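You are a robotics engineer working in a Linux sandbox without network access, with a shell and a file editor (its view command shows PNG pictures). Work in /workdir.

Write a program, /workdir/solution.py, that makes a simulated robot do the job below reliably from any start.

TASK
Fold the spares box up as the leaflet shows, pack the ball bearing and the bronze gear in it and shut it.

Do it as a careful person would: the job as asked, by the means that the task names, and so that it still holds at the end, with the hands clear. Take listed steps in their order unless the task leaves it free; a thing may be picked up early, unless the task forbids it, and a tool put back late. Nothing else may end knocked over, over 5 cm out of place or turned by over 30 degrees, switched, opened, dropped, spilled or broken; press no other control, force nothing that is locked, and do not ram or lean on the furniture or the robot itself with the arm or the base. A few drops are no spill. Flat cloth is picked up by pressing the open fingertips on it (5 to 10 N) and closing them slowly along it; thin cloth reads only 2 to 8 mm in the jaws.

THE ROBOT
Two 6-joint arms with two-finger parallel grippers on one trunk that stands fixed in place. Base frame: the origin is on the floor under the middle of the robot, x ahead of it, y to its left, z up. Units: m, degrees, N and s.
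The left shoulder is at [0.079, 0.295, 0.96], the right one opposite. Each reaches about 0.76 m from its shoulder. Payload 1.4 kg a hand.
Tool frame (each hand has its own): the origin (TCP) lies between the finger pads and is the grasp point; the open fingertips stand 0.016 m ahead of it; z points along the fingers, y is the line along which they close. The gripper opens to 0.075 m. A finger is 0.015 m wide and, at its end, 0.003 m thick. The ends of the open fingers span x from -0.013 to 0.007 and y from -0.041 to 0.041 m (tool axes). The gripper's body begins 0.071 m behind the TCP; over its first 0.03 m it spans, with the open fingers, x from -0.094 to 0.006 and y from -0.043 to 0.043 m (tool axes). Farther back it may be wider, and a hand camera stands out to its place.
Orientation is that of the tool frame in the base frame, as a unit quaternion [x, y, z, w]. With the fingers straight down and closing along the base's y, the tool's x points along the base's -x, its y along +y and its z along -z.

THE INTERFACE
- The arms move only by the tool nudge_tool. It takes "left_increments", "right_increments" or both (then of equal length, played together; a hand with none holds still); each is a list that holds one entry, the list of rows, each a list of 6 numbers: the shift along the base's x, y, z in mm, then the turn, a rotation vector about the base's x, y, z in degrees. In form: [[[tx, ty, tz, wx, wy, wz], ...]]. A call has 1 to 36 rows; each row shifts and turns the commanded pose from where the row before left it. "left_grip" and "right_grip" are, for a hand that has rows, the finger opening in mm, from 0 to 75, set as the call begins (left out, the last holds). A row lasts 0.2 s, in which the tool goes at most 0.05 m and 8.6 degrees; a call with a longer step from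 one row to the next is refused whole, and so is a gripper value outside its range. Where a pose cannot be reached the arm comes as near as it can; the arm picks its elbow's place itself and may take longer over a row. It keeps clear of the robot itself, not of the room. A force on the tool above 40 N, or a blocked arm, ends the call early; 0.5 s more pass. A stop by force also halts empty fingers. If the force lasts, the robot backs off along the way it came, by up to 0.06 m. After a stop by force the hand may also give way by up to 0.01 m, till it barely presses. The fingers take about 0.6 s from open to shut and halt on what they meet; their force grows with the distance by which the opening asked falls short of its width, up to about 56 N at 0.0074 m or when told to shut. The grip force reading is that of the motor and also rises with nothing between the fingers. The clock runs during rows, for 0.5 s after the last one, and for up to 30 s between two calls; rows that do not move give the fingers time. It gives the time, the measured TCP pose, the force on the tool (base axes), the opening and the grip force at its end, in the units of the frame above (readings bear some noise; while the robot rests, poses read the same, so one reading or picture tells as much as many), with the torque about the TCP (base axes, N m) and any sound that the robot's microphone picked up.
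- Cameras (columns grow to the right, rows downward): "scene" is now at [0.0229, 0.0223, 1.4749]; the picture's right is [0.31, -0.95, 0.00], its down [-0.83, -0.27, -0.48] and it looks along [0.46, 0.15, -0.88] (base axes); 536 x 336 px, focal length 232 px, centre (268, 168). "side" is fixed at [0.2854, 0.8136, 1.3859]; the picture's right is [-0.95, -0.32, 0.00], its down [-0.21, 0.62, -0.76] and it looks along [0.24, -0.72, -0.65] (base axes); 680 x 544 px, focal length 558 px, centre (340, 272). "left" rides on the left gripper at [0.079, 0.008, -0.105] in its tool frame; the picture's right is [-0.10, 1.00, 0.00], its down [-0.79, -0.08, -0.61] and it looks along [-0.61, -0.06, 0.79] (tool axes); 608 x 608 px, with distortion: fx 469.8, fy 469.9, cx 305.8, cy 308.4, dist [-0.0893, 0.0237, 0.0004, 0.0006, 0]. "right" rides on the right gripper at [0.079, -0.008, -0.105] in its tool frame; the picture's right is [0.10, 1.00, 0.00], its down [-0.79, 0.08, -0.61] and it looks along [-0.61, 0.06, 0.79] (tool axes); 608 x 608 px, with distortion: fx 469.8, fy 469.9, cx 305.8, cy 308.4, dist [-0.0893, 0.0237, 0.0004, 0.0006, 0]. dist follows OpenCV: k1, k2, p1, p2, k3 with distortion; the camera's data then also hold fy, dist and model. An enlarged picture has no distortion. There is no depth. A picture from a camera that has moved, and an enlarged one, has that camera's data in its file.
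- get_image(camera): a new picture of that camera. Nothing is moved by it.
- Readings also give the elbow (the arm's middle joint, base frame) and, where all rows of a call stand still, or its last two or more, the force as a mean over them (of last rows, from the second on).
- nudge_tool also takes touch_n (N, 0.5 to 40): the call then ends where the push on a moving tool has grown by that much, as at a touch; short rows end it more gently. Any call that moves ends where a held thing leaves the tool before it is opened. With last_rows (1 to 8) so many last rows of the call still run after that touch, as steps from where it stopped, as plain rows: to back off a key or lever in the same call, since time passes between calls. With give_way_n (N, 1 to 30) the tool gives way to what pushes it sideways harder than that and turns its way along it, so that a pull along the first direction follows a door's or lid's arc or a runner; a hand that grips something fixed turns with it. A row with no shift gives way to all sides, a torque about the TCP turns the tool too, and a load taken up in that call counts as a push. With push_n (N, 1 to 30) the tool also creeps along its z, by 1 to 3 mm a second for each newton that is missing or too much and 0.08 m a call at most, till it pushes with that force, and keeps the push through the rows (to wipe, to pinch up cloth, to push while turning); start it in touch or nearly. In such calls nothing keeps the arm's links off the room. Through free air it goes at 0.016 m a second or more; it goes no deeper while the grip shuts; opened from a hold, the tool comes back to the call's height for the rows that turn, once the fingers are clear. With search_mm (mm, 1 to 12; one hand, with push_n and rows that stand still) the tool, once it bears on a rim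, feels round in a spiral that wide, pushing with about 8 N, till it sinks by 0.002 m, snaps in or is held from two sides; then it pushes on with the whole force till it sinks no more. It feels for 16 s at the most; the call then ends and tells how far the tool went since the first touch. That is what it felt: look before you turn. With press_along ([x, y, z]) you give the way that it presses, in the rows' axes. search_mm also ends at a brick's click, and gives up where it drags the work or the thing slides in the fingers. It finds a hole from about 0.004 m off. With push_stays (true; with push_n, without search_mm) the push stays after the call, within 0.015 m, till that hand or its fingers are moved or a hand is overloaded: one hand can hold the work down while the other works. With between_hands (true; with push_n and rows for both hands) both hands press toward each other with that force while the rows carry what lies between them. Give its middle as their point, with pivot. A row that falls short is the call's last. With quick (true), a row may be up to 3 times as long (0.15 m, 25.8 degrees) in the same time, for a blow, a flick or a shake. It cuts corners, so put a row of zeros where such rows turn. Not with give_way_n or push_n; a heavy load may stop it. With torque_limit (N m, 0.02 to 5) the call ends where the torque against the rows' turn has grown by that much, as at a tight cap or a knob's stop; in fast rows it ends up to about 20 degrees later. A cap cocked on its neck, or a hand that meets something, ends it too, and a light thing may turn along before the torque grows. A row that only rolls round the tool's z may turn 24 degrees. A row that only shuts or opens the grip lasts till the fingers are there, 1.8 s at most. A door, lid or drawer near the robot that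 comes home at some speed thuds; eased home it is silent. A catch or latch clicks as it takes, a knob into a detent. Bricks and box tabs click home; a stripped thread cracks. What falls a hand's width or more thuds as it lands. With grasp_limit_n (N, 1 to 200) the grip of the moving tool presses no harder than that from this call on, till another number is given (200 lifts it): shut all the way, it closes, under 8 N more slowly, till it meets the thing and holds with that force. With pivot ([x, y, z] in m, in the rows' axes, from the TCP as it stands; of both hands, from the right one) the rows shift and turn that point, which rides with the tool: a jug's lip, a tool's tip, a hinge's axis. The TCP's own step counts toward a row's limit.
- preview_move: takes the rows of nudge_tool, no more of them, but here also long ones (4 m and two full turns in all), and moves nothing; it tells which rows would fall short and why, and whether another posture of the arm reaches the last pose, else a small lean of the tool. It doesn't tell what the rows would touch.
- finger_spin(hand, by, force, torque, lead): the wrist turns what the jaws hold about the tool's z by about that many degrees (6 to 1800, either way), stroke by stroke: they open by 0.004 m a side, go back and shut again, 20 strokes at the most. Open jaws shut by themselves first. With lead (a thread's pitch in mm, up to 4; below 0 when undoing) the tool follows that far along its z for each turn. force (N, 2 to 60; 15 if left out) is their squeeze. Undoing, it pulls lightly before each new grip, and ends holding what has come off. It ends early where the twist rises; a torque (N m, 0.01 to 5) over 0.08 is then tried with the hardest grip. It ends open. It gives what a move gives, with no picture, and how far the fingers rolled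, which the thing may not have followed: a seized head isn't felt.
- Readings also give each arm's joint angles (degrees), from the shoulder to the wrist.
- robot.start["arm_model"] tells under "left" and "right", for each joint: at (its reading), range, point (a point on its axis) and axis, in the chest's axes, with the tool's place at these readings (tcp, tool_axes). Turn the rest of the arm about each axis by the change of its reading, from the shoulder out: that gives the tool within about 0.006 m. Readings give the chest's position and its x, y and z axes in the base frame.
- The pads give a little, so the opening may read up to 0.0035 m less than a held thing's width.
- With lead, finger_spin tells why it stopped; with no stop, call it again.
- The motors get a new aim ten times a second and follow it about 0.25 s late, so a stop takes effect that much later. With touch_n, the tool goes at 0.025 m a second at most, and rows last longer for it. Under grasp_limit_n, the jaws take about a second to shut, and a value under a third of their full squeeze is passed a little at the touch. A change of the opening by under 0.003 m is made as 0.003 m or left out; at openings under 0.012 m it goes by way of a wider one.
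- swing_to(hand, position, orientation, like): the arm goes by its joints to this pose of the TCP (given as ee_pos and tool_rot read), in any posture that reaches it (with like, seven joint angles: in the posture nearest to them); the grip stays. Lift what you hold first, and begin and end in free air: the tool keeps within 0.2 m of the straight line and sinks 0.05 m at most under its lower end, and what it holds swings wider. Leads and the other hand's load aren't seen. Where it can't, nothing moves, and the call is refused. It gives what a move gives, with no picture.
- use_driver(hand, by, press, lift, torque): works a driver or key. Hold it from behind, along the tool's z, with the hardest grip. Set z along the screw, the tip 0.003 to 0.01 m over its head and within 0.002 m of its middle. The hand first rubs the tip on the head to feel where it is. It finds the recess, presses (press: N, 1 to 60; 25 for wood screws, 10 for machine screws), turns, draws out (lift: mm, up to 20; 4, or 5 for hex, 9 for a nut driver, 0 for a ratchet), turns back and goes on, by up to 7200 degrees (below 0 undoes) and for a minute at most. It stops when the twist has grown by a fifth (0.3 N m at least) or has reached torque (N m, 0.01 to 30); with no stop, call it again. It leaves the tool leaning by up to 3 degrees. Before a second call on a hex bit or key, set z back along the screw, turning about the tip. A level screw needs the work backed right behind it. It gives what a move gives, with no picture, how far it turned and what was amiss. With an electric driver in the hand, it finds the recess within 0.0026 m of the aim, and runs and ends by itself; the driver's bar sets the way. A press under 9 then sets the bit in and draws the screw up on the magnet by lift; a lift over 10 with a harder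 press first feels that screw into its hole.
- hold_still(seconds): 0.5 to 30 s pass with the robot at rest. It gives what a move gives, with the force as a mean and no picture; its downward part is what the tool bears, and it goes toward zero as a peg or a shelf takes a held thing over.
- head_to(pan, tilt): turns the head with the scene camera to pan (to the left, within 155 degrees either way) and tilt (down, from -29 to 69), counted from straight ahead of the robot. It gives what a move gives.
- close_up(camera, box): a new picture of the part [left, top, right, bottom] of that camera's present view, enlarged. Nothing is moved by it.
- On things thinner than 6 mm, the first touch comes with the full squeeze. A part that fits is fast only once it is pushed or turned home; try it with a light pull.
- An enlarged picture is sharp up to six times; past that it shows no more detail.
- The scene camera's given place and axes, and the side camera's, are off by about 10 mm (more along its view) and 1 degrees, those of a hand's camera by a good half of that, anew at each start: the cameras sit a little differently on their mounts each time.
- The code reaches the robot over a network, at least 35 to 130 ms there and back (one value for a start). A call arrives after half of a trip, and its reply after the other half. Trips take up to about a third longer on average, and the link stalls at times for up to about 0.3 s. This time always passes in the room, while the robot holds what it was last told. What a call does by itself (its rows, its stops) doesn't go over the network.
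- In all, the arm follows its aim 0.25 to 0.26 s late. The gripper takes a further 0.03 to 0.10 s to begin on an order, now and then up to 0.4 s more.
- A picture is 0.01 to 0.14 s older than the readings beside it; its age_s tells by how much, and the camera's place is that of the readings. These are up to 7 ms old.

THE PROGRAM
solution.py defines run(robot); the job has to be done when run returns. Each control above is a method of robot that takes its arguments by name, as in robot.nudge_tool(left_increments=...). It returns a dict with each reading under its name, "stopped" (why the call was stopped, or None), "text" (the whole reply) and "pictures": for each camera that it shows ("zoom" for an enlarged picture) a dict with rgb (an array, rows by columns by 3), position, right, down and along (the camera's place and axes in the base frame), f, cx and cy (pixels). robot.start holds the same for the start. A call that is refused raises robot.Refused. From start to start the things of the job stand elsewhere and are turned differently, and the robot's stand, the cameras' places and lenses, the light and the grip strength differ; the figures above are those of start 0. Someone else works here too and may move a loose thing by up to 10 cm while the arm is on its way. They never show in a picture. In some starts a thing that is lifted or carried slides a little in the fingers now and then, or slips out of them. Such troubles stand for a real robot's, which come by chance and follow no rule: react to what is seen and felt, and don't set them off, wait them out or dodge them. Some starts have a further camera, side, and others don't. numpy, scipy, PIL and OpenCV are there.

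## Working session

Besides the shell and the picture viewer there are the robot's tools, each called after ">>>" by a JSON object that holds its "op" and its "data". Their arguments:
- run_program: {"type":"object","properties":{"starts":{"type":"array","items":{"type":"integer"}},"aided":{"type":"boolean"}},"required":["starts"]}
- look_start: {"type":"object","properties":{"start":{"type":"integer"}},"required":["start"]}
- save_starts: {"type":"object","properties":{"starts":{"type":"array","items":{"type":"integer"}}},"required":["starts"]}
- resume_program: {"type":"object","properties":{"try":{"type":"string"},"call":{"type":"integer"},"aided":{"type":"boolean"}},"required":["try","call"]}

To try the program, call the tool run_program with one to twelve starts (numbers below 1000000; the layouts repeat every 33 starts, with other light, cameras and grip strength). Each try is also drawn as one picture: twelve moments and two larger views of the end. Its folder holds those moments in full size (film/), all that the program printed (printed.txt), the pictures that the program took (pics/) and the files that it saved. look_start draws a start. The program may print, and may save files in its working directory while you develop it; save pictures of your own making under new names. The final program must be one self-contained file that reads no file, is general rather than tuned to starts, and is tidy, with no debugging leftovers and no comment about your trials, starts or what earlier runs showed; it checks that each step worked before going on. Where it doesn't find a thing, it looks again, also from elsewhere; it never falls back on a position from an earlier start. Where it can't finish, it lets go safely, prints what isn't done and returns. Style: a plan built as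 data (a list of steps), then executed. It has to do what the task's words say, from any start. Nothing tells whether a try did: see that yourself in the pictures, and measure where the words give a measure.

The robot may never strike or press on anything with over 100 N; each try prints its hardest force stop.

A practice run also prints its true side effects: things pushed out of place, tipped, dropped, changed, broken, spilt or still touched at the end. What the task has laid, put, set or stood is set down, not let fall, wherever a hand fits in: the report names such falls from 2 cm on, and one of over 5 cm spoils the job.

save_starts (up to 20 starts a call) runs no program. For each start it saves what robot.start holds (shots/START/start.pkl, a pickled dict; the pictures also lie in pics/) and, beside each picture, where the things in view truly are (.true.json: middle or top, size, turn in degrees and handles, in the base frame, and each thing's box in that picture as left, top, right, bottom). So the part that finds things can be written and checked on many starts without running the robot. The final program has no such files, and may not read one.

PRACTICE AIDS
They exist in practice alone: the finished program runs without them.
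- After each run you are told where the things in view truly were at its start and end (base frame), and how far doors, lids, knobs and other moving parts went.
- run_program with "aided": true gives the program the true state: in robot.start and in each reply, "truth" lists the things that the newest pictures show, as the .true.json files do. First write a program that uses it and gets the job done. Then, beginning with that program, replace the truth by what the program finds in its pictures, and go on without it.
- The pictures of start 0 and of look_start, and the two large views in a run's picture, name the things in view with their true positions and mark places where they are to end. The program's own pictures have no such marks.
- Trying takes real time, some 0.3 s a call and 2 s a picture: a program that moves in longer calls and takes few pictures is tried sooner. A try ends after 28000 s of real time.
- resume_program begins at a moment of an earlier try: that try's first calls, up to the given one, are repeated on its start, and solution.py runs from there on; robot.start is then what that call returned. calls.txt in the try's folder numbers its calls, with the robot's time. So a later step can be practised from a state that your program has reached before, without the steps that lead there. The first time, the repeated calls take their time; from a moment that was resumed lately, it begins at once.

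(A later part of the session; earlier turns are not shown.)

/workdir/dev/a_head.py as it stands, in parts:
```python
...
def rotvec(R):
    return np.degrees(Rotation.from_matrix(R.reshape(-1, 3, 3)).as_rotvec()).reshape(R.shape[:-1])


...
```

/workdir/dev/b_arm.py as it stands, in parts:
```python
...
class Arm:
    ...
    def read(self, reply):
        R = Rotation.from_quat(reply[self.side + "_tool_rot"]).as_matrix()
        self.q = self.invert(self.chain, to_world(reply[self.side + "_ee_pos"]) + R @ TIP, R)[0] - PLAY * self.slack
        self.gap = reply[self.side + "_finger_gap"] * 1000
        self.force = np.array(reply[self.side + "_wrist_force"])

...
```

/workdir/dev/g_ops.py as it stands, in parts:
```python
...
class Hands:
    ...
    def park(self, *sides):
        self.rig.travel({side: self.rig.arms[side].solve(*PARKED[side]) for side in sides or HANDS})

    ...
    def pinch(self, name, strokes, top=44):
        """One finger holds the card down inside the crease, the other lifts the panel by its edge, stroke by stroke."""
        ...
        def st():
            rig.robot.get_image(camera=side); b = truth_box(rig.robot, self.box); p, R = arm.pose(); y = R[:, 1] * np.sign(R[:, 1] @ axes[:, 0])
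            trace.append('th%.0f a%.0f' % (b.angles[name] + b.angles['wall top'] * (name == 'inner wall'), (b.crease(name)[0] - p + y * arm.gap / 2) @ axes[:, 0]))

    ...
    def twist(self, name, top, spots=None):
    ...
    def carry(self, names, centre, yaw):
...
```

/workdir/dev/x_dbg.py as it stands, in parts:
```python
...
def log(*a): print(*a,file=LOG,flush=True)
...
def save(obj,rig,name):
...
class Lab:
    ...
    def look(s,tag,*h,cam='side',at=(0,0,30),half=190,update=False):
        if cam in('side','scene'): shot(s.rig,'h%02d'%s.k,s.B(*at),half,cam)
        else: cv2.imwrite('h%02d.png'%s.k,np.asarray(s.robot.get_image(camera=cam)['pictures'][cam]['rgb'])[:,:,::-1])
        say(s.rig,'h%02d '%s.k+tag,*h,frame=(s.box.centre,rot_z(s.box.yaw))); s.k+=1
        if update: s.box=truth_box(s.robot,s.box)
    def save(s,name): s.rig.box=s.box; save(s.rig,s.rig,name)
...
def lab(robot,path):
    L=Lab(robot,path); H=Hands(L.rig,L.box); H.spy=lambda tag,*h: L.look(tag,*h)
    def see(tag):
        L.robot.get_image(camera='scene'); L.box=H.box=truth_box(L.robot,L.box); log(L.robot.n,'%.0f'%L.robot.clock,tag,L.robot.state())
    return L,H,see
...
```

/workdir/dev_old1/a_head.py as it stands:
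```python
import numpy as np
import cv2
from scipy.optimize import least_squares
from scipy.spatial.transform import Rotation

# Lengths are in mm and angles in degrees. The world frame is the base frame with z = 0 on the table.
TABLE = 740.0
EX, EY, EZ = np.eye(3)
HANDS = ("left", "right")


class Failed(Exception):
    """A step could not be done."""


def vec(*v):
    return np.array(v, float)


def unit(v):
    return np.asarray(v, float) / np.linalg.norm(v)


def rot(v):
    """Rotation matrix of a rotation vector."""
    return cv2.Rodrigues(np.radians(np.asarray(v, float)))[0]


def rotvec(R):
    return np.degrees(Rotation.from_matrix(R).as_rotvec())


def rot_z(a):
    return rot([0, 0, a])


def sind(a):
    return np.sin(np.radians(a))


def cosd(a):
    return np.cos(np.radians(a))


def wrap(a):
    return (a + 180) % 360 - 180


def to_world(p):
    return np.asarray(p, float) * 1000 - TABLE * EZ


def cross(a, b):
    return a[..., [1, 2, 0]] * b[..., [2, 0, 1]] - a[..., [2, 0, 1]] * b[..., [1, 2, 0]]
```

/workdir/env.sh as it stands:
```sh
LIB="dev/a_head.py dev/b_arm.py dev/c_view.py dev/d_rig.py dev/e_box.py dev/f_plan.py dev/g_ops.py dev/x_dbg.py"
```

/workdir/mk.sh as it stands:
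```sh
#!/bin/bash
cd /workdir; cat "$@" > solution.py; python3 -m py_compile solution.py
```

```bash
cd /workdir; cat dev/g_ops.py
```

```text
# ---------------------------------------------------------------- paths on the card

SPRING = 0.57                          # share of its deepest fold that a crease keeps
MOMENT = 1.4                           # N mm that a crease resists with, per mm of its length
PINCH_ROLLS = (12, 22, 30, 37, 44)
FRONT_EARS = ["left front ear", "right front ear"]
LANDING_ROLL = -2.6                    # one finger on the card, the other on the table


def other(side):
    return HANDS[1 - HANDS.index(side)]


def leaning(R):
    return np.degrees(np.arccos(np.clip(-R[..., 2, 2], -1, 1)))


def grid(*ranges):
    return [a.ravel().astype(float) for a in np.meshgrid(*ranges)]


def stacked(ways):
    """Waypoints, each given for many paths, as arrays over the paths and their waypoints."""
    count = max(len(way[0]) for way in ways)
    return [np.stack([np.broadcast_to((*way, NO_LOAD)[k], (count, *shape)) for way in ways], 1)
            for k, shape in enumerate([(3,), (3, 3), (6,)])]


def backed(way, by=70, rise=1.0):
    """A waypoint in free air, back along the fingers and upward."""
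    p, R = way[:2]
    return p + by * unit(rise * EZ - R[..., 2]), R


def crease_moment(name):
    _, low, high = extent(name)
    return MOMENT * (high - low)


def carried(name):
    """A panel and all that hang on it."""
    return [name] + [panel for child in PANELS if PANELS[child][0] == name for panel in carried(child)]


def pinching(pivot, axes, R, roll, gap, force, share=1.0, lift=0):
    """Waypoints of open jaws whose inner finger presses on the pivot, while the outer one is rolled up round it."""
    R = rot(-roll * axes[:, 1]) @ R
    across = R[..., 1] * np.sign(R[..., 1] @ axes[:, 0])[..., None] * gap / 2
    corner = R[..., 0] * np.where(R[..., 2, :1] > 0, FIN_EDGE[0], FIN_FRONT)
    p = pivot + across + (2.5 * sind(max(roll, 0)) - corner[..., 2:]) * EZ
    return p, R, push(-force * EZ, corner + across * (1 - 2 * share)) + push(lift * EZ, across) - push(lift * EZ, -across)


def clamping(box, name, r, s, slant, flip):
    """Jaws round a panel, their tips r from its crease and s along it; slant turns the fingers in its plane."""
    origin, axes = box.panel(name)
    R = hand_axes(-vecs(cosd(slant), sind(slant), 0), vecs(-flip * sind(slant), flip * cosd(slant), 0))
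    return origin + vecs(r, s, 0) @ axes.T, axes @ R


def pushing(box, name, overlap, s, R, gap, about):
    """Waypoints at which the (inner) finger reaches so far over a panel's edge and pushes on its outer face to fold
    the crease named by about; and how far off the panel's line it pushes."""
    origin, axes = box.panel(name)
    hinge, ground = box.crease(about)
    length = 42 if name == "inner wall" else extent(name)[0]
    steep = np.radians(max(80 - np.degrees(np.arctan2(axes[2, 0], axes[2, 2])) % 360 + 360 * (axes[2, 0] < 0 < axes[2, 2]), 0))
    v, u = vec(np.cos(steep), 0, np.sin(steep)) @ axes.T, vec(-np.sin(steep), 0, np.cos(steep)) @ axes.T
    points = finger_points(0, 1)
    if gap:
        points[:, 1] = np.minimum(points[:, 1], 0) - gap / 2
    mirror = vecs(1, np.sign(R[..., 1] @ cross(axes[:, 1], EZ) + 1e-9), 1)
    points = points * mirror[:, None] @ inverse(R)
    tip = turned(R, mirror * [0, -gap / 2, 0])

    def depth(overlap):
        over = overlap[..., None] - (points - tip[:, None]) @ v
        depths = np.maximum(over * np.tan(steep), -3 * over) - (points - tip[:, None]) @ u
        return depths.min(1), points[np.arange(len(R)), depths.argmin(1)]

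    overlap = np.broadcast_to(overlap, len(R))
    deep, contact = depth(overlap)
    p = origin + vecs(length, s, -CARD / 2) @ axes.T - overlap[:, None] * v + deep[:, None] * u - tip
    lever = p + contact - hinge
    lever -= axes[:, 1] * (lever @ axes[:, 1])[:, None]
    normal = unit(u + v * ((depth(overlap + 3)[0] - depth(overlap - 3)[0]) / 6)[:, None])
    force = crease_moment(about) * cross(lever, axes[:, 1]) / dot(lever, lever)[:, None]
    return (p, R, push(force, contact)), np.degrees(np.arccos(np.clip(-dot(normal, unit(lever)), -1, 1)))


class Hands:
    def __init__(self, rig, box):
        self.rig, self.box = rig, box
        self.back_x = 680

    def room(self, points):
        x, z = points[..., 0], points[..., 2]
        body = np.hypot(np.maximum(x - 175, 0), np.maximum(z - 145, 0))
        return np.minimum(self.back_x + 0.4 * z - x, body)

    def ways(self, side, ways, gaps, boxes, touched, **options):
        return Ways(self.rig.arms[side], self.room, *stacked(ways), gaps, boxes, touched, **options)

    def park(self, *sides):
        self.rig.travel({side: self.rig.arms[side].solve(*PARKED[side]) for side in sides or HANDS})

    def enter(self, side, way, gap):
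        self.rig.travel({side: self.rig.arms[side].solve(*way[:2])}, {side: gap})

    def alone(self, works):
        """The better hand for a job: rating, hand, path and the path's number."""
        choices = [(ways.score[0], ways.side, ways.path(0), ways.index[0]) for ways in map(works, HANDS) if len(ways.score)]
        return max(choices, key=lambda choice: choice[0], default=(-9,))

    def pair(self, holds, works):
        """The same with the other hand holding; its path comes last."""
        choices = []
        for worker in map(works, HANDS):
            holder = holds(other(worker.side)) if len(worker.score) else None
            if holder and len(holder.score):
                score, i, k = best_pair(holder, worker)
                choices.append((score, worker.side, worker.path(k), worker.index[k], holder.path(i)))
        return max(choices, key=lambda choice: choice[0], default=(-9,))

    # ---- holding the card down

    def holds(self, side, spots, boxes, force=15):
        """Ways to press shut fingers on one of these spots of the base."""
        R = np.tile(HOLDS, (len(spots), 1, 1))
        corner = lowest(R)
        p = np.repeat([self.box.at("base", x, y, CARD) for x, y in spots], len(HOLDS), 0) - corner
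        way = p, R, push(-force * EZ, corner)
        return self.ways(side, [backed(way)] + [way] * len(boxes) + [backed(way)], 0, boxes[:1] + boxes + boxes[-1:], (),
                         merit=1.2 - leaning(R) / 80)

    def press(self, side, path):
        p, R, load = path[1]
        self.enter(side, path[0], 0)
        self.rig.go(side, (p + 5 * EZ, R), within=2)
        self.rig.go(side, (p, R), (p, R, load), speed=14)

    def lift(self, side, path):
        p, R = self.rig.arms[side].pose()
        self.rig.go(side, (p, path[-1][1]), (p + 8 * EZ, path[-1][1]), path[-1])
        self.park(side)

    # ---- picking a flat panel off the table

    def pinch_frames(self, name):
        crease = "wall top" if name == "inner wall" else name
        length = 48.6 if name == "inner wall" else extent(name)[0]
        origin, axes = self.box.crease(crease)
        s, heading, lean = grid((0,) if name == "inner wall" else (0, 22, -22), (90, -90), np.arange(-24, 25, 6))
        pivots = origin + vecs(length - 69, s + self.middle(name), CARD / 2) @ axes.T
        return axes, pivots, axes @ rot(vecs(lean, 0, 0)) @ rot_z(heading) @ down(0), 1.2 - np.abs(lean) / 60 - np.abs(s) / 200

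    @staticmethod
    def middle(name):
        return 13 * PANELS[name][2][0] * ("wing" in name)

    def pinches(self, side, name, top):
        axes, pivots, level, merit = self.pinch_frames(name)
        ways = [pinching(pivots, axes, level, *stage) for stage in ((0, 75, 19), (top / 2, 62, 17), (top, 54, 20 - top / 5.5))]
        boxes = [self.box.folded({name: angle}) for angle in (self.box.angles[name], 0, 0.7 * top, 1.3 * top, 60)]
        return self.ways(side, [backed(ways[0])] + ways + [backed(ways[0], 80)], (75, 75, 62, 54, 70), boxes,
                         carried(name) + FRONT_EARS * (name == "inner wall"), merit=merit, keep=1)

    def pinch(self, name, strokes, top=44):
        """One finger holds the card down inside the crease, the other lifts the panel by its edge, stroke by stroke."""
        score, side, path, i = self.alone(lambda side: self.pinches(side, name, top))
        log('pinch', name, side, '%.2f' % score, desc(path[1:2]))
        rig, arm = self.rig, self.rig.arms[side]
        axes, pivots, levels, _ = self.pinch_frames(name)
        pivot, level = pivots[i], levels[i]

        def at(roll, gap, share=1.0, lift=0, force=21, rise=0):
            p, R, load = pinching(pivot, axes, level, roll, gap, 10, share, lift)
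            force = min(force, 10 * MOST_LAG / arm.lag(arm.solve(p, R), load))
            p, R, load = pinching(pivot + rise * EZ, axes, level, roll, gap, force, share, lift)
            return p, R, load + push(-lift / 2 * axes[:, 0])

        def go(*stages, **options):
            nonlocal pivot
            rig.go(side, *[at(*stage) for stage in stages], **options)
            p, R = arm.pose()
            finger = p - R[:, 1] * np.sign(R[:, 1] @ axes[:, 0]) * arm.gap / 2
            pivot = pivot + axes[:, 0] * ((finger - pivot) @ axes[:, 0])
            trace.append('%.0f:g%.0f S%.0f' % (stages[-1][0], arm.gap, rig.reply[side + '_grip_force']))

        def st():
            rig.robot.get_image(camera=side); b = truth_box(rig.robot, self.box); p, R = arm.pose(); y = R[:, 1] * np.sign(R[:, 1] @ axes[:, 0])
            trace.append('th%.0f a%.0f' % (b.angles[name] + b.angles['wall top'] * (name == 'inner wall'), (b.crease(name)[0] - p + y * arm.gap / 2) @ axes[:, 0]))

        def let_go(roll):
            while arm.gap < 58:
                go((roll, arm.gap + 14), grip=arm.gap + 14)
            go((roll / 2, 74), (LANDING_ROLL, 74, 0.8), grip=74)
        trace = []
        self.enter(side, path[0], 75)
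        rig.go(side, at(LANDING_ROLL, 75, force=0, rise=5), within=1.5, grasp_limit_n=200)
        rig.go(side, at(LANDING_ROLL, 75, force=0), at(LANDING_ROLL, 75, 0.75), speed=12)
        go((LANDING_ROLL, 65, 0.8), grip=63, rest=2)
        for k, roll in enumerate(roll for roll in PINCH_ROLLS if roll <= top):
            go((roll, arm.gap - 2, 1, 4), grip=63 - 3.1 * k, speed=40)
        st(); let_go(roll); st()
        for _ in range(strokes - 1):
            go((LANDING_ROLL, arm.gap - 12, 0.8), grip=22, rest=3, grasp_limit_n=13)
            roll = LANDING_ROLL
            for roll in np.linspace(0, top, 4)[1:] if arm.gap > 30 else [roll]:
                go((roll, arm.gap - 3, 1, 3), grip=22, speed=40)
                if arm.gap < 26:
                    break
            risen = arm.gap < 26
            st(); let_go(roll); st()
            if risen:
                break
        rig.go(side, at(LANDING_ROLL, 74, force=0), at(LANDING_ROLL, 74, force=0, rise=10), path[-1])
        self.park(side)
        log('   ', '|'.join(trace))

    # ---- folding a panel that the jaws hold

    def twists(self, side, name, top):
        """Ways to grip a panel, fold it to this angle and bring it back to where it will rest."""
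        ear = "ear" in name
        if ear:
            r, s, flip, slant = grid((30,), (0,), (1, -1), np.r_[50:131:10, -130:-49:10])
        else:
            r, s, flip, slant = grid(extent(name)[0] * vec(0.45, 0.6), self.middle(name) + vec(0, 22, -22), (1, -1), np.arange(-40, 41, 8))
        angles = np.linspace(self.box.angles[name] if ear else 90, top, 7 if ear else 4)
        boxes = [self.box.folded({name: angle}) for angle in (*angles, (top + SPRING * top) / 2, SPRING * top)]
        ways = [clamping(box, name, r, s, slant, flip) for box in boxes]
        load = np.r_[0, 0, 0 if ear else -6, -crease_moment(name) * boxes[0].crease(name)[1][:, 1]]
        ways = [backed(ways[0]), ways[0]] + [(*way, load) for way in ways[1:-1]] + [ways[-1], backed(ways[-1])]
        return self.ways(side, ways, [40] + [3] * len(boxes) + [30], [self.box] + boxes + boxes[-1:], carried(name),
                         merit=1.25 - np.abs(s - self.middle(name)) / 200 - np.abs(np.abs(slant) - 90 * ear) / 120)

    def twist(self, name, top, spots=None):
        works = lambda side: self.twists(side, name, top)
        choice = self.pair(lambda side: self.holds(side, spots, [self.box], 12), works) if spots else self.alone(works)
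        score, side, path = choice[:3]
        log('twist', name, side, '%.2f' % score, desc(path[1:2]), desc(choice[4]) if spots else '')
        rig = self.rig
        if spots:
            self.press(other(side), choice[4])
        self.enter(side, path[0], 30 if spots else 65)
        rig.go(side, path[1], within=1.5)
        rig.grip(side, 0, grasp_limit_n=200)
        rig.go(side, *path[2:-3], speed=40)
        self.spy('top')
        rig.go(side, *path[-3:-1], speed=60)
        rig.grip(side, 30)
        rig.go(side, path[-1])
        self.park(side)
        if spots:
            self.lift(other(side), choice[4])

    def carries(self, side, name, centre, yaw):
        """Ways to grip a standing wall and slide the box by it to another place."""
        r, s, flip, slant = grid((extent(name)[0] * 0.45,), (0, 25, -25), (1, -1), np.arange(-32, 33, 8))
        boxes = [Box(self.box.centre[:2] + t * (centre - self.box.centre[:2]), self.box.yaw + t * wrap(yaw - self.box.yaw),
                     self.box.angles) for t in np.linspace(0, 1, 4)]
        ways = [clamping(box, name, r, s, slant, flip) for box in boxes]
        ways = [backed(ways[0]), ways[0]] + [(*way, push(-2 * EZ)) for way in ways[1:]] + [backed(ways[-1])]
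        return self.ways(side, ways, [40] + [3] * len(boxes) + [30], boxes[:1] + boxes + boxes[-1:], carried(name),
                         merit=1.25 - np.abs(s) / 200 - np.abs(slant) / 120, keep=1)

    def carry(self, names, centre, yaw):
        score, side, path, _ = max((self.alone(lambda side: self.carries(side, name, vec(*centre), yaw)) for name in names),
                                   key=lambda choice: choice[0])
        log('carry', side, '%.2f' % score)
        self.enter(side, path[0], 40)
        self.rig.go(side, path[1], within=1.5)
        self.rig.grip(side, 0, grasp_limit_n=200)
        self.rig.go(side, *path[2:-1], speed=70)
        self.rig.grip(side, 30)
        self.rig.go(side, path[-1])
        self.park(side)

    # ---- pushing panels over

    def front_rolls(self, side):
        """Ways to push the front wall up, roll the inner wall over the ears and shut the jaws on both."""
        start, bent = self.box.angles["front wall"], self.box.angles["wall top"] + self.box.angles["inner wall"]
        s, heading, slant, outward = grid((0, 10, -10), (90, -90), np.arange(-24, 25, 6), (22, 30, 38))
        axes = self.box.crease("front wall")[1]
        ways, boxes, gaps, merit = [], [], [], [1.25 - np.abs(slant) / 70 - np.abs(s) / 100]
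        stages = [(start + t * (90 - start), bent + 7 * (t > 0), 0, 9 + 5 * t, 0, 15 + (1 - t) * (outward - 15), "front wall")
                  for t in (0, 0.2, 0.45, 0.7, 1)]
        stages += [(91, max(58, bent + 15), 3, 14, 20, 15, "wall top"), (91, 90, 6, 15, 40, 15, "wall top"),
                   (90, 92, 30, 15, 38, 12, "inner wall"), (90, 90, 55, 14, 29, 8, "inner wall"),
                   (90, 90, 72, 14, 19, 4, "inner wall"), (90, 90, 90, 14, 9.7, 0, "inner wall")]
        for wall, top, inner, overlap, gap, lean, about in stages:
            box = self.box.folded({"front wall": wall, "wall top": top, "inner wall": inner})
            R = axes @ rot(vecs(0, lean, 0)) @ rot(vecs(slant, 0, 0)) @ rot_z(heading) @ down(0)
            way, wedge = pushing(box, "inner wall", overlap, s, R, gap, about)
            ways.append(way if 0 < len(ways) and inner < 40 else way[:2])
            boxes.append(box)
            gaps.append(gap)
            merit += [(wedge - 30) / 10] if len(ways) == 1 else []
            merit.append((way[0][:, 2] + lowest(R, gap)[:, 2]) / 2)
        before = ways[0][0] + 12 * axes[:, 0], ways[0][1]
        return self.ways(side, [backed(before), before] + ways + [backed(ways[-1])], [0, 0] + gaps + [34], boxes[:1] * 2 + boxes + boxes[-1:],
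                         carried("front wall") + FRONT_EARS, merit=np.min(merit, 0)), gaps

    def roll_front(self):
        spots = [(x, y) for x in (0, 30, -30) for y in (30, 50)]
        score, side, path, _, hold = self.pair(lambda side: self.holds(side, spots, [self.box]), lambda side: self.front_rolls(side)[0])
        log('roll', side, '%.2f' % score, desc(path[1:2]), desc(hold))
        rig, arm, gaps = self.rig, self.rig.arms[side], self.front_rolls(side)[1]
        self.press(other(side), hold)
        self.enter(side, path[0], 0)
        rig.go(side, path[1], within=1.5, grasp_limit_n=200)
        for way, gap in zip(path[2:-1], gaps[:-1] + [0]):
            rig.follow(side, [way], grip=gap)
            self.spy('g%d' % gap, side)
        arm.trim = np.zeros(6)
        rig.grip(side, 34)
        rig.go(side, path[-1])
        self.park(side)
        self.lift(other(side), hold)

    def lid_lifts(self, side):
        """Ways to raise the lid off the table by its upright flap."""
        r, s, flip, slant = grid((17,), (0, 22, -22), (1, -1), np.arange(-32, 33, 8))
        flap = self.box.angles["lid flap"]
        boxes = [self.box.folded({"back wall": wall, "lid flap": flap - bend}) for wall, bend in ((0, 0), (16, 6), (32, 12), (48, 18), (24, 0))]
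        ways = [clamping(box, "lid flap", r, s, slant, flip) for box in boxes]
        return self.ways(side, [backed(ways[0])] + ways + [backed(ways[-1])], [40] + [3] * len(boxes) + [30], boxes[:1] + boxes + boxes[-1:],
                         ["lid flap"], merit=1.25 - np.abs(s) / 200 - np.abs(slant) / 120)

    def lift_lid(self):
        spots = [(x, y) for x in (0, 30, -30) for y in (-10, -30)]
        score, side, path, _, hold = self.pair(lambda side: self.holds(side, spots, [self.box]), self.lid_lifts)
        log('lift lid', side, '%.2f' % score, desc(path[1:2]), desc(hold))
        rig = self.rig
        self.press(other(side), hold)
        self.enter(side, path[0], 40)
        rig.go(side, path[1], within=1.5)
        rig.grip(side, 0, grasp_limit_n=200)
        rig.go(side, *path[2:-2], speed=70)
        self.spy('top')
        rig.go(side, path[-2], speed=90)
        rig.grip(side, 30)
        rig.go(side, path[-1])
        self.park(side)
        self.lift(other(side), hold)

    def lid_sweeps(self, side, stages, slack):
        """Ways to push the lid through these angles of the back wall and the lid, and to leave it at the slack ones."""
        R, s = np.tile(HOLDS, (3, 1, 1)), np.repeat([0, 35, -35], len(HOLDS))
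        boxes = [self.box.folded({"back wall": wall, "lid": lid}) for wall, lid in stages + slack]
        pushes = [pushing(box, "lid", 18, s, R, 0, "lid" if box.angles["lid"] > 12 else "back wall") for box in boxes]
        ways = [way for way, _ in pushes]
        before, after = [(ways[k][0] - 14 * boxes[k].panel("lid")[1][:, 2] * [1, 1, k == -1 and slack[-1][1] > 45], R) for k in (0, -1)]
        merit = np.min([(pushes[0][1] - 36) / 10, 1.25 - np.abs(s) / 150], 0)
        return self.ways(side, [backed(before), before] + ways + [after, backed(after)], 0, boxes[:1] * 2 + boxes + boxes[-1:] * 2,
                         ["lid", "lid flap"], merit=merit)

    def sweep_lid(self, stages, slack):
        spots = [(x, y) for x in (0, 30, -30) for y in (-25, -45)]
        score, side, path, _, hold = self.pair(lambda side: self.holds(side, spots, [self.box]), lambda side: self.lid_sweeps(side, stages, slack))
        log('sweep lid', side, '%.2f' % score, desc(path[1:2]), desc(hold))
        rig = self.rig
        self.press(other(side), hold)
        self.enter(side, path[0], 0)
        rig.go(side, path[1], within=1.5)
        rig.go(side, *path[2:2 + len(stages)], speed=70)
        self.spy('top')
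        rig.go(side, *path[2 + len(stages):], speed=90)
        self.park(side)
        self.lift(other(side), hold)
```

```bash
cd /workdir; cat dev/c_view.py dev/h2.py dev/e4.py; cat L M; cat an25.py; ls runs
```

```text
# ---------------------------------------------------------------- pictures

class View:
    """A picture with its camera: place p and axes R (right, down, along) in the world."""

    def __init__(self, picture):
        self.rgb = np.asarray(picture["rgb"])
        self.p = to_world(picture["position"])
        self.R = Rotation.from_matrix(np.c_[picture["right"], picture["down"], picture["along"]]).as_matrix()
        self.f = vec(picture["f"], picture.get("fy") or picture["f"])
        self.centre = vec(picture["cx"], picture["cy"])
        self.dist = np.array(picture["dist"] if picture.get("dist") is not None else [0] * 5, float)
        self.smooth = cv2.GaussianBlur(self.rgb.astype(np.float32), (0, 0), 0.7)

    def pixels(self, X):
        """Pixels of points in the camera's frame."""
        depth = np.maximum(X[..., 2], 1)
        x, y = X[..., 0] / depth, X[..., 1] / depth
        k1, k2, p1, p2, _ = self.dist
        r = np.minimum(x * x + y * y, 1.5)
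        g = 1 + k1 * r + k2 * r * r
        x, y = x * g + 2 * p1 * x * y + p2 * (r + 2 * x * x), y * g + p1 * (r + 2 * y * y) + 2 * p2 * x * y
        return np.stack([x, y], -1) * self.f + self.centre

    def project(self, P):
        return self.pixels((P - self.p) @ self.R)

    def sample(self, uv, image=None):
        """Colours at these pixels; NaN outside the picture."""
        uv = np.clip(uv - 0.5, -50, 5000).astype(np.float32)
        return cv2.remap(self.smooth if image is None else image, uv[..., 0], uv[..., 1], cv2.INTER_LINEAR,
                         borderMode=cv2.BORDER_CONSTANT, borderValue=(np.nan,) * 4)


def blueness(rgb):
    return (rgb[..., 2] - rgb[..., 0]) / (rgb.sum(-1) + 30)


# Outline of the flat blank's right half in the box's frame: x to the right side, y toward the lid.
CARD = 3.0
OUTLINE = [[(0, -170.2), (24, -170.2)], [(27, -173.2), (57, -173.2)], [(61, -170.2), (70.6, -170.2), (73.5, -122.5)],
           [(79.9, -90), (79.9, -130.8), (109.5, -130.8), (119.3, -111), (119.3, -74)], [(121.3, -73), (121.3, 73)],
           [(119.3, 74), (119.3, 104.9), (109.3, 124.9), (79.9, 124.9)],
           [(72, 127.6), (81.1, 130.1), (90.1, 137.8), (99.2, 150.4), (108.4, 168), (108.4, 242.7), (72, 256.2)],
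           [(66, 264.5), (55.1, 299), (0, 299)]]


def outline_points(step=3.0):
    """Points on the top face's outline, and the direction of the outline at each."""
    points, ways = [], []
    for line in OUTLINE:
        for a, b in zip(np.array(line[:-1]), np.array(line[1:])):
            length, way = np.linalg.norm(b - a), unit(b - a)
            for t in np.linspace(2, length - 2, max(2, int(length / step))):
                x, y = a + t * way
                points += [(x, y, CARD), (-x, y, CARD)]
                ways += [(way[0], way[1], 0), (way[0], -way[1], 0)]
    return np.array(points), np.array(ways)


def find_edges(view, X, ways, reach):
    """Card-to-table edges near the outline points X (camera frame): pixels, normals, which were found."""
    uv = view.pixels(X)
    along = view.pixels(X + ways) - uv
    normal = np.c_[-along[:, 1], along[:, 0]] / (np.linalg.norm(along, axis=1)[:, None] + 1e-9)
    steps = np.arange(-reach - 6, reach + 6.1, 0.5)
    rgb = view.sample(uv[:, None] + steps[None, :, None] * normal[:, None])
    blue, tint = rgb[..., 2] - rgb[..., 0], blueness(rgb)
    plausible = (tint[:, 6:-18] > 0.08) & (np.minimum(tint[:, 18:-6], tint[:, 24:]) < -0.04)
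    drop = np.where(plausible, np.nan_to_num(blue[:, 10:-14] - blue[:, 14:-10]), 0)
    best = np.argmax(drop * (1 - 0.3 * np.abs(steps[12:-12]) / reach), 1)
    rows = np.arange(len(best))
    found = (drop[rows, best] > 10) & (X[:, 2] > 30) & (best > 0) & (best < drop.shape[1] - 1)
    shift = steps[12:-12][best]
    if reach <= 4:
        level = np.nan_to_num(blue - 0.5 * blue[rows, best + 5][:, None])
        away = np.where((level[:, :-1] > 0) & (level[:, 1:] <= 0), np.abs(steps[:-1] - shift[:, None]), 99)
        k = away.argmin(1)
        found &= away[rows, k] < 3
        shift = steps[k] + 0.5 * level[rows, k] / (level[rows, k] - level[rows, k + 1] + 1e-9)
    return uv + shift[:, None] * normal, normal, found


def locate_camera(view, points, ways, about, reaches=(40, 30, 20, 12, 8, 4, 3, 3)):
    """Move the view's camera till the outline (world frame) lies on the edges. Gives the fit's covariance or None."""
    for reach in reaches:
        target, normal, found = find_edges(view, (points - view.p) @ view.R, ways @ view.R, reach)
        if found.sum() < 40:
            return None
        target, normal = target[found], normal[found]
        sigma = max(reach / 5, 0.5)
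        for _ in range(4):
            X = (points[found] - view.p) @ view.R
            uv = view.pixels(X)
            miss = ((target - uv) * normal).sum(1)
            slope = np.stack([((view.pixels(X + 0.01 * e) - uv) * normal).sum(1) * 100 for e in np.eye(3)], 1)
            J = -np.c_[slope, np.radians(cross(X - about, slope))]
            weight = 1 / (sigma ** 2 + miss ** 2)
            H = J.T @ (J * weight[:, None]) + np.diag([1 / 10 ** 2] * 3 + [1 / 3 ** 2] * 3) * (10 if reach > 10 else 1)
            step = np.linalg.solve(H, J.T @ (weight * miss))
            pivot = view.p + view.R @ (about + step[:3])
            view.R = view.R @ rot(step[3:])
            view.p = pivot - view.R @ about
    close = np.abs(miss) < 1.2
    return np.linalg.inv(H) if close.sum() >= 60 and close.mean() > 0.7 else None


def find_fingertips(views, expected):
    """The two fingertips' ends in pictures of one hand camera: what stays dark while the background changes."""
    bright = np.max([v.smooth.max(2) for v in views], 0)
    tips = []
    for u, v in expected.astype(int):
        patch = cv2.resize(bright[v - 50:v + 70, u - 55:u + 55], None, fx=4, fy=4, interpolation=cv2.INTER_LINEAR)
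        finger, ground = np.percentile(patch[-120:], 12), np.percentile(patch[:80], 30)
        count, labels, stats, _ = cv2.connectedComponentsWithStats((patch < (finger + ground) / 2).astype(np.uint8))
        if count < 2:
            return None
        blob = labels == 1 + np.argmax(stats[1:, cv2.CC_STAT_AREA])
        top = np.flatnonzero(blob.sum(1) >= 6)[0]
        columns = np.flatnonzero(blob[min(top + 16, len(blob) - 1)])
        if top == 0 or not 25 < len(columns) < 70:
            return None
        tips.append((u - 55 + (columns.mean() + 0.5) / 4, v - 50 + top / 4))
    return np.array(tips)


def probe(self,name,length,S0=11,S1=8,H=4,top=26,F=21,places=(0,25,-25),crease=None,side=None):
    rig=self.rig; inside=68-length
    origin,axes=self.box.crease(crease or name)
    s,heading,lean=[a.ravel() for a in np.meshgrid(places,(90,-90),np.arange(-24,25,6))]
    level=axes@rot(vecs(lean,0,0))@rot_z(heading)@down(0); pivots=origin+vecs(-inside,s,CARD/2)@axes.T; choices=[]
    for h in [side] if side else HANDS:
        path=[pinching(pivots,axes,level,*stage) for stage in((0,75,F-2),(12,68,F-2),(top,58,F-4))]
        ways=self.ways(h,*airy(*[np.stack(part,1) for part in zip(*path)]),(75,75,68,58,70),[self.box]*5,(name,),merit=1.2-np.abs(lean)/60-np.abs(s)/200,keep=1)
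        if len(ways.score): choices.append((ways.score[0],h,ways.index[0],ways.path(0)))
    score,side,i,path=max(choices,key=lambda c:c[0])
    log('ratchet',name,side,'score %.2f lean %d s %d'%(score,lean[i],s[i]),'S',S0,S1,'H',H,'top',top)
    arm,pivot,level=rig.arms[side],pivots[i],level[i]
    def at(roll,gap,share=1.0,lift=0,force=F,rise=0,H=0):
        p,R,load=pinching(pivot,axes,level,roll,gap,10,share,lift)
        force=min(force,10*MOST_LAG/arm.lag(arm.solve(p,R),load))
        p,R,load=pinching(pivot+rise*EZ,axes,level,roll,gap,force,share,lift)
        return p,R,load+push(-H*axes[:,0])
    def follow_pivot():
        p,R=arm.pose(); finger=p-R[:,1]*np.sign(R[:,1]@axes[:,0])*arm.gap/2
        return pivot+axes[:,0]*((finger-pivot)@axes[:,0])
    def st(tag,truth=False):
        p,R=arm.pose(); y=R[:,1]*np.sign(R[:,1]@axes[:,0]); a=axes.T@(p-y*arm.gap/2-origin)
        t=''
        if truth:
            rig.robot.get_image(camera=side); b=truth_box(rig.robot,self.box); t=' th%.0f a%.0f'%(sum(b.angles[n] for n in {name,crease or name}),(b.crease(crease or name)[0]-p+y*arm.gap/2)@axes[:,0])
        trace.append('%s A%.0f r%.0f g%.1f F%.0f/%.0f%s'%(tag,a[0],np.degrees(np.arcsin(y[2])),arm.gap,arm.force[2],-arm.goal[2][2],t))
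    trace=[]; low=-2.6
    def th():
        r=rig.robot.get_image(camera='scene'); return rig.robot.T['spares box '+name]['now']
    def st(tag):
        p,R=arm.pose(); y=R[:,1]*np.sign(R[:,1]@axes[:,0]); b=axes.T@(p+y*arm.gap/2-origin)
        trace.append('%s r%.1f Bz%.1f g%.1f S%.1f th%.1f'%(tag,np.degrees(np.arcsin(y[2])),b[2]+1.5,arm.gap,rig.reply[side+'_grip_force'],th()))
    def zoom(k):
        p,R=arm.pose(); y=R[:,1]*np.sign(R[:,1]@axes[:,0]); v=rig.hand_view(side); u,w=v.project(p+y*arm.gap/2).astype(int)
        z=rig.robot.close_up(camera=side,box=[int(u-50),int(w-50),int(u+50),int(w+50)])['pictures']['zoom']; cv2.imwrite('h%02d.png'%k,np.asarray(z['rgb'])[:,:,::-1])
    self.enter(side,path[0],75)
    rig.go(side,at(low,75,force=0,rise=5),within=1.5)
    rig.go(side,at(low,75,force=0),at(low,75,0.75),speed=12); st('land')
    for k,(S,share) in enumerate(((12,0.8),(15,0.8),(9,0.8))):
        rig.go(side,at(low,arm.gap-6,share),grip=50,rest=3,grasp_limit_n=S); st('close')
        if not k: zoom(0)
        for roll in (-1,1,3,5):
            pivot=follow_pivot(); rig.go(side,at(roll,arm.gap,1,0),speed=40); st(roll)
        if not k: zoom(1)
        rig.note(rig.robot.hold_still(seconds=5)); st('held')
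        if not k: zoom(2)
        rig.go(side,at(low,arm.gap,0.9),speed=40); st('down')
        pivot=follow_pivot(); rig.go(side,at(low,74,0.8),grip=74); st('open')
        log(S,'|'.join(trace)); trace=[]
    rig.go(side,at(low,arm.gap,force=0),at(low,arm.gap,force=0,rise=10),(path[-1][0],at(0,75)[1])); self.park(side)
def run(robot):
    L,H,see=lab(robot,'017_start6/drag')
    H.park(); see('start')
    try: probe(H,'right side',45); see('')
    except Failed as e: log('FAILED',e); L.look('f')
def run(robot):
    robot=Spy(robot); rig=Rig(robot); rig.side=View(robot.start['pictures']['side'])
    c,yaw=truth_flat(robot.start['truth']); Rb=rot_z(yaw); P,W=outline_points(); P=c+P@Rb.T; W=W@Rb.T
    rig.c,rig.yaw=c,yaw
    home={'left':vec(300,380,170),'right':vec(280,-340,170)}
    rig.move({h:[(home[h],down(0))] for h in HANDS}); rig.settle(*HANDS,within=3)
    for h in HANDS:
        a=rig.arms[h]; views=[]; s=-1 if h=='left' else 1
        for dx,dy,z,hd,lean in [(0,0,110,20,(-10,-10,0)),(-20,40,70,60,(-10,-15,0)),(10,-70,80,-10,(-15,0,0)),(-60,0,60,90,(0,-15,0)),(30,0,60,90,(-20,-20,0)),(-40,-30,60,-30,(0,0,0)),(-40,0,50,30,(0,-10,0))]:
            n0=robot.n
            rig.go(h,(vec(c[0]+dx,c[1]+dy*s,z),down(hd*s,vec(lean[0],lean[1]*s,0)))); e0=a.pose()[0]-a.goal[0]
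            rig.settle(h); e1=a.pose()[0]-a.goal[0]
            v=rig.hand_view(h); p0=v.p+v.R@(a.mount()[1].T@-a.mount()[0]); views.append(v); ok=rig.sight(h,v,P,W)
            log(h,robot.n-n0-1,e0,e1,ok,'surprise',v.p+v.R@(a.mount()[1].T@-a.mount()[0])-p0)
            if len(views)==3: log('tips',rig.sight_fingertips(h,views))
            a.calibrate(); a.goal=None
        log(np.array2string(a.error,precision=2)); log(a.sag*10)
        rig.go(h,(home[h],down(0)),within=3)
    save(rig,rig,'cal')
#!/bin/bash
d=$(ls -d /workdir/runs/* | tail -${2:-1} | head -1); echo $d; cat $d/log.txt | tail -${1:-60} | cut -c1-260
#!/bin/bash
# M cols scale idx... : montage of hNN pictures of the latest run
d=$(ls -d /workdir/runs/* | tail -1); c=$1; s=$2; shift 2; python3 /workdir/mont.py /tmp/m.png $c $s $(for i in "$@"; do printf "$d/h%02d.png " $i; done)
exec(open('/workdir/off.py').read())
import time
rig=rig_of('017_start6/drag')
def f(c): return '%s%5.2f'%(c[1][0],c[0]) if len(c)>1 else '   -  '
def rate(cx,cy,yaw):
    o=[]; H=Hands(rig,Box((cx,cy),yaw)); A=H.box.angles
    hold=lambda spots:(lambda h:H.holds(h,spots,[H.box]))
    for name,top in(('right side',146),('left side',140)):
        o+=[name[0].upper()+'S',f(H.alone(lambda h:H.pinches(h,name,44)))]
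        A[name]=55; o+=[f(H.alone(lambda h:H.twists(h,name,top)))]; A[name]=82
    o+=['E']
    for name in [k for k in PANELS if 'ear' in k]:
        sx=-np.sign(PANELS[name][1][0]); sy=-np.sign(PANELS[name][1][1])
        o+=[f(H.pair(hold([(sx*x,sy*y) for x,y in((0,45),(40,45),(40,0),(0,100))]),lambda h:H.twists(h,name,142)))]; A[name]=81
    o+=['IW',f(H.alone(lambda h:H.pinches(h,'inner wall',30)))]; A['wall top']=24
    o+=[f(H.pair(hold([(x,y) for x in(0,30,-30) for y in(30,50)]),lambda h:H.front_rolls(h)[0]))]
    A.update({k:90 for k in PANELS if 'front' in k or 'side' in k or k in('wall top','inner wall')})
    for name in('right lid wing','left lid wing','lid flap'):
        o+=[SHORT[name],f(H.alone(lambda h:H.pinches(h,name,37)))]
        A[name]=55; o+=[f(H.alone(lambda h:H.twists(h,name,150)))]; A[name]=86
    o+=['BW',f(H.pair(hold([(x,y) for x in(0,30,-30) for y in(-10,-30)]),H.lid_lifts))]
    o+=[f(H.pair(hold([(x,y) for x in(0,30,-30) for y in(-25,-45)]),lambda h:H.lid_sweeps(h,[(24,0),(45,4),(68,6),(92,8)],[(70,0),(50,0)])))]
    o+=[f(H.alone(lambda h:H.lid_sweeps(h,[(52,0),(72,6),(90,10),(90,35),(90,60),(90,90)],[(90,90)])))]
    return o
if __name__=='__main__':
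  for st in ((420,0,20),(420,60,20),(420,60,35),(420,-40,30),(480,0,40),(380,60,25),(420,0,-30),(420,-60,-20)):
    t=time.time(); print(*st,*rate(*st),'%.1fs'%(time.time()-t))
002_start0
003_start2
004_start2
005_start3
006_start13
006_start3
007_start3
008_start3
009_start6
010_start6
011_start18
011_start9
012_start6
013_start6
014_start6
015_start6
016_start6
017_start6
018_start6
019_start6
020_start6
021_start6
022_start6
023_start6
024_start6
025_start6
026_start6
027_start6
028_start6
029_start6
030_start6
031_start6
032_start6
033_start6
034_start6
035_start6
036_start6
037_start6
```

View /workdir/start0/pics/000_side.png

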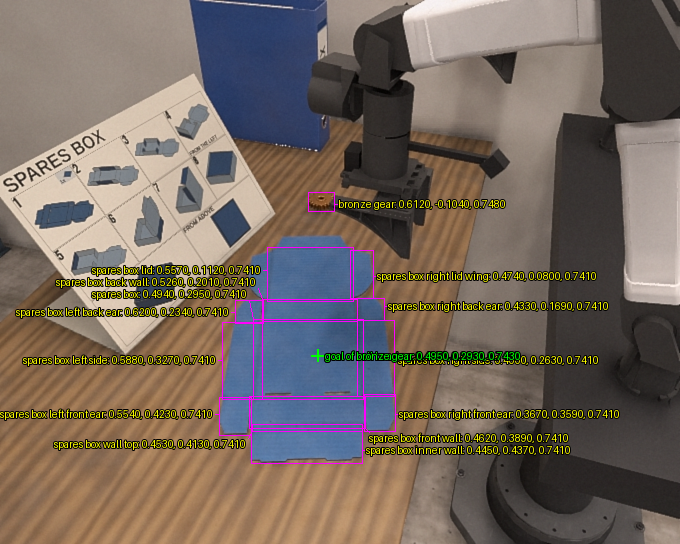

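```bash
cd /workdir; . ./env.sh; cat > dev/h3.py <<'E'
def run(robot):
    L,H,see=lab(robot,'017_start6/drag')
    H.park(); see('start')
    try:
        H.pinch('right side',4); see('pinched'); L.look('p')
        H.twist('right side',146); see('twisted'); L.look('t')
        L.save('s1')
        H.carry(['right side'],(420,40),22); see('carried'); L.look('c')
        L.save('s1c')
        H.pinch('left side',4); see('pinched'); L.look('p')
        H.twist('left side',140); see('twisted'); L.look('t')
        L.save('s2')
    except Exception as e:
        import traceback; log('FAILED',traceback.format_exc()); L.look('f')
E
./mk.sh $LIB dev/h3.py
```

```text
(no output)
```

>>> {"op": "resume_program", "data": {"try": "017_start6", "call": 62, "aided": true}}

```text
start 6: the program ran to its end; ended at 124 s after 10 calls; force stops 0; side effects: spares box is still touched; picture: runs/038_start6/film.png
truly, at the start (base frame, m): spares box middle [0.448, 0.044, 0.741], turned -16.0 degrees; ball bearing middle [0.58, -0.178, 0.749], turned -97.0 degrees; spares box inside top [0.449, 0.046, 0.743], turned -16.0 degrees; bronze gear middle [0.361, -0.182, 0.748], turned 30.0 degrees; spares box left side middle [0.353, 0.072, 0.741], turned to 0.0 degrees (shut 90.0, open 0.0); spares box left back ear middle [0.382, 0.167, 0.741], turned to 0.0 degrees (shut 90.0, open 0.0); spares box inner wall middle [0.406, -0.101, 0.741], turned to 0.0 degrees (shut 90.0, open 0.0); spares box left front ear middle [0.325, -0.026, 0.741], turned to -0.0 degrees (shut 90.0, open 0.0); spares box wall top middle [0.413, -0.076, 0.741], turned to -0.0 degrees (shut 90.0, open 0.0); spares box front wall middle [0.42, -0.051, 0.741], turned to -0.0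 degrees (shut 90.0, open 0.0); spares box back wall middle [0.477, 0.139, 0.741], turned to -0.0 degrees (shut 90.0, open 0.0); spares box left lid wing middle [0.419, 0.257, 0.741], turned to 0.0 degrees (shut 90.0, open 0.0); spares box right front ear middle [0.515, -0.082, 0.741], turned to -0.0 degrees (shut 90.0, open 0.0); spares box lid middle [0.503, 0.229, 0.741], turned to 0.0 degrees (shut 90.0, open 0.0); spares box right side middle [0.544, 0.016, 0.741], turned to 0.0 degrees (shut 90.0, open 0.0); spares box right back ear middle [0.571, 0.111, 0.741], turned to 0.0 degrees (shut 90.0, open 0.0)
truly, at the end (base frame, m): spares box middle [0.408, 0.125, 0.741], turned -19.0 degrees; ball bearing middle [0.58, -0.178, 0.749], turned -97.0 degrees; spares box inside top [0.409, 0.126, 0.743], turned -19.0 degrees; bronze gear middle [0.361, -0.182, 0.748], turned 30.0 degrees; spares box right side middle [0.502, 0.092, 0.743], turned to 4.5 degrees (shut 90.0, open 0.0); spares box right back ear middle [0.534, 0.185, 0.743], turned to 0.2 degrees (shut 90.0, open 0.0); spares box right front ear middle [0.468, -0.004, 0.743], turned to 0.0 degrees (shut 90.0, open 0.0); spares box back wall middle [0.441, 0.218, 0.742], turned to 0.1 degrees (shut 90.0, open 0.0); spares box front wall middle [0.375, 0.031, 0.742], turned to 0.2 degrees (shut 90.0, open 0.0); spares box wall top middle [0.367, 0.006, 0.742], turned to -0.0 degrees (shut 90.0, open 0.0); spares box inner wall middle [0.359, -0.018, 0.742], turned to -0.0 degrees (shut 90.0, open 0.0); spares box left side middle [0.314, 0.157, 0.742], turned to 0.3 degrees (shut 90.0, open 0.0); spares box right lid wing middle [0.557, 0.281, 0.742], turned to 0.0 degrees (shut 90.0, open 0.0); spares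 box left back ear middle [0.347, 0.25, 0.742], turned to 0.2 degrees (shut 90.0, open 0.0); spares box left front ear middle [0.281, 0.061, 0.742], turned to 0.1 degrees (shut 90.0, open 0.0); spares box lid middle [0.471, 0.307, 0.742], turned to -0.1 degrees (shut 90.0, open 0.0)
truly, parts that move: spares box left side turns from 90 (shut) to 0 (open) degrees: 0 at the start, 0 to 0.3 on the way, 0.3 at the end; spares box left back ear turns from 90 (shut) to 0 (open) degrees: 0 at the start, 0 to 0.2 on the way, 0.2 at the end; spares box inner wall turns from 90 (shut) to 0 (open) degrees: 0 at the start, 0 to 0 on the way, -0 at the end; spares box left front ear turns from 90 (shut) to 0 (open) degrees: -0 at the start, -0 to 0.1 on the way, 0.1 at the end; spares box wall top turns from 90 (shut) to 0 (open) degrees: -0 at the start, -0 to -0 on the way, -0 at the end; spares box front wall turns from 90 (shut) to 0 (open) degrees: -0 at the start, -0 to 0.2 on the way, 0.2 at the end; spares box back wall turns from 90 (shut) to 0 (open) degrees: -0 at the start, -0 to 0.2 on the way, 0.1 at the end; spares box left lid wing turns from 90 (shut) to 0 (open) degrees: 0 at the start, 0 to 0 on the way, 0 at the end
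```

```bash
cd /workdir; ./L
```

```text
/workdir/runs/038_start6
64 107 start box [409, 123, 1] -19.0
pinch right side left 1.18 hd  71 lean  0 az-180
   ## STOPPED stopped in row 5 (left hand): the arm was blocked (hand on something outside); the commanded pose is now the measured one
FAILED Traceback (most recent call last):
  File "solution.py", line 1283, in run
    H.pinch('right side',4); see('pinched'); L.look('p')
    ~~~~~~~^^^^^^^^^^^^^^^^
  File "solution.py", line 988, in pinch
    go((roll, arm.gap - 2, 1, 4), grip=63 - 3.1 * k, speed=40)
    ~~^^^^^^^^^^^^^^^^^^^^^^^^^^^^^^^^^^^^^^^^^^^^^^^^^^^^^^^^
  File "solution.py", line 968, in go
    rig.go(side, *[at(*stage) for stage in stages], **options)
    ~~~~~~^^^^^^^^^^^^^^^^^^^^^^^^^^^^^^^^^^^^^^^^^^^^^^^^^^^^
  File "solution.py", line 526, in go
    self.move({side: list(ways)}, speed, None if grip is None else {side: grip}, rest, **options)
    ~~~~~~~~~^^^^^^^^^^^^^^^^^^^^^^^^^^^^^^^^^^^^^^^^^^^^^^^^^^^^^^^^^^^^^^^^^^^^^^^^^^^^^^^^^^^^
  File "solution.py", line 505, in move
    self.send(commands, grips, **options)
    ~~~~~~~~~^^^^^^^^^^^^^^^^^^^^^^^^^^^^
  File "solution.py", line 472, in send
    raise Failed("a move was stopped: " + str(reply["stopped"] or short[0]))
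<run_path>.Failed: a move was stopped: stopped in row 5 (left hand): the arm was blocked (hand on something outside); the commanded pose is now the measured one

 72 124.0 h00 f box [408, 125, 1] -19.0 RS 4
```

```bash
cd /workdir; cat runs/038_start6/calls.txt | tail -12 | cut -c1-900; ./M 1 1 0
```

```text
61 103.5 s nudge_tool
62 103.5 s close_up
63 107.1 s nudge_tool
64 107.1 s get_image
65 112.1 s nudge_tool
66 113.9 s nudge_tool
67 116.9 s nudge_tool
68 118.6 s nudge_tool
69 120.4 s nudge_tool
70 121.9 s nudge_tool
71 124.0 s nudge_tool
72 124.0 s close_up
```

View /tmp/m.png

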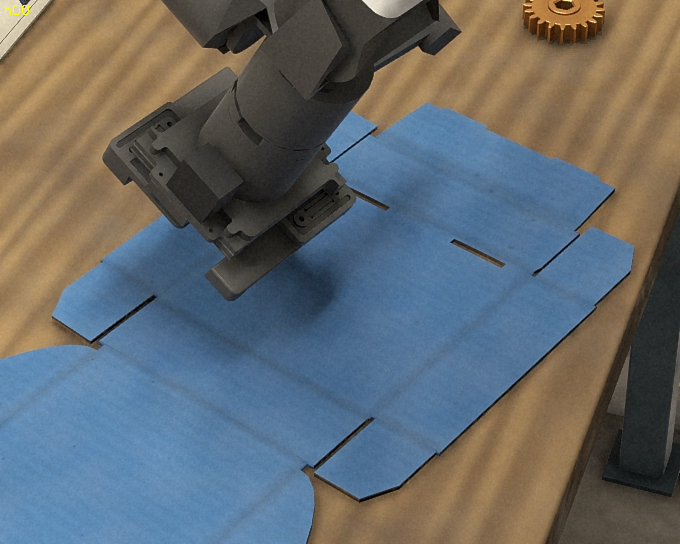

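```bash
cd /workdir; . ./env.sh; python3 - <<'E'
import re
s=open('dev/g_ops.py').read()
s=s.replace("""            trace.append('%.0f:g%.0f S%.0f' % (stages[-1][0], arm.gap, rig.reply[side + '_grip_force']))
""","""            trace.append('%.0f:g%.0f S%.0f' % (stages[-1][0], arm.gap, rig.reply[side + '_grip_force']))
            if DEBUG: st(); log(trace[-2:], axes.T @ (finger - pivot), rotvec(axes.T @ R @ level.T @ axes))
""")
open('dev/g_ops.py','w').write(s)
E
cat > dev/h3.py <<'E'
DEBUG=1
def run(robot):
    L,H,see=lab(robot,'017_start6/drag')
    H.park(); see('start')
    try:
        H.pinch('right side',4); see('pinched'); L.look('p')
    except Exception as e:
        import traceback; log('FAILED',e); L.look('f')
E
./mk.sh $LIB dev/h3.py
```

```text
(no output)
```

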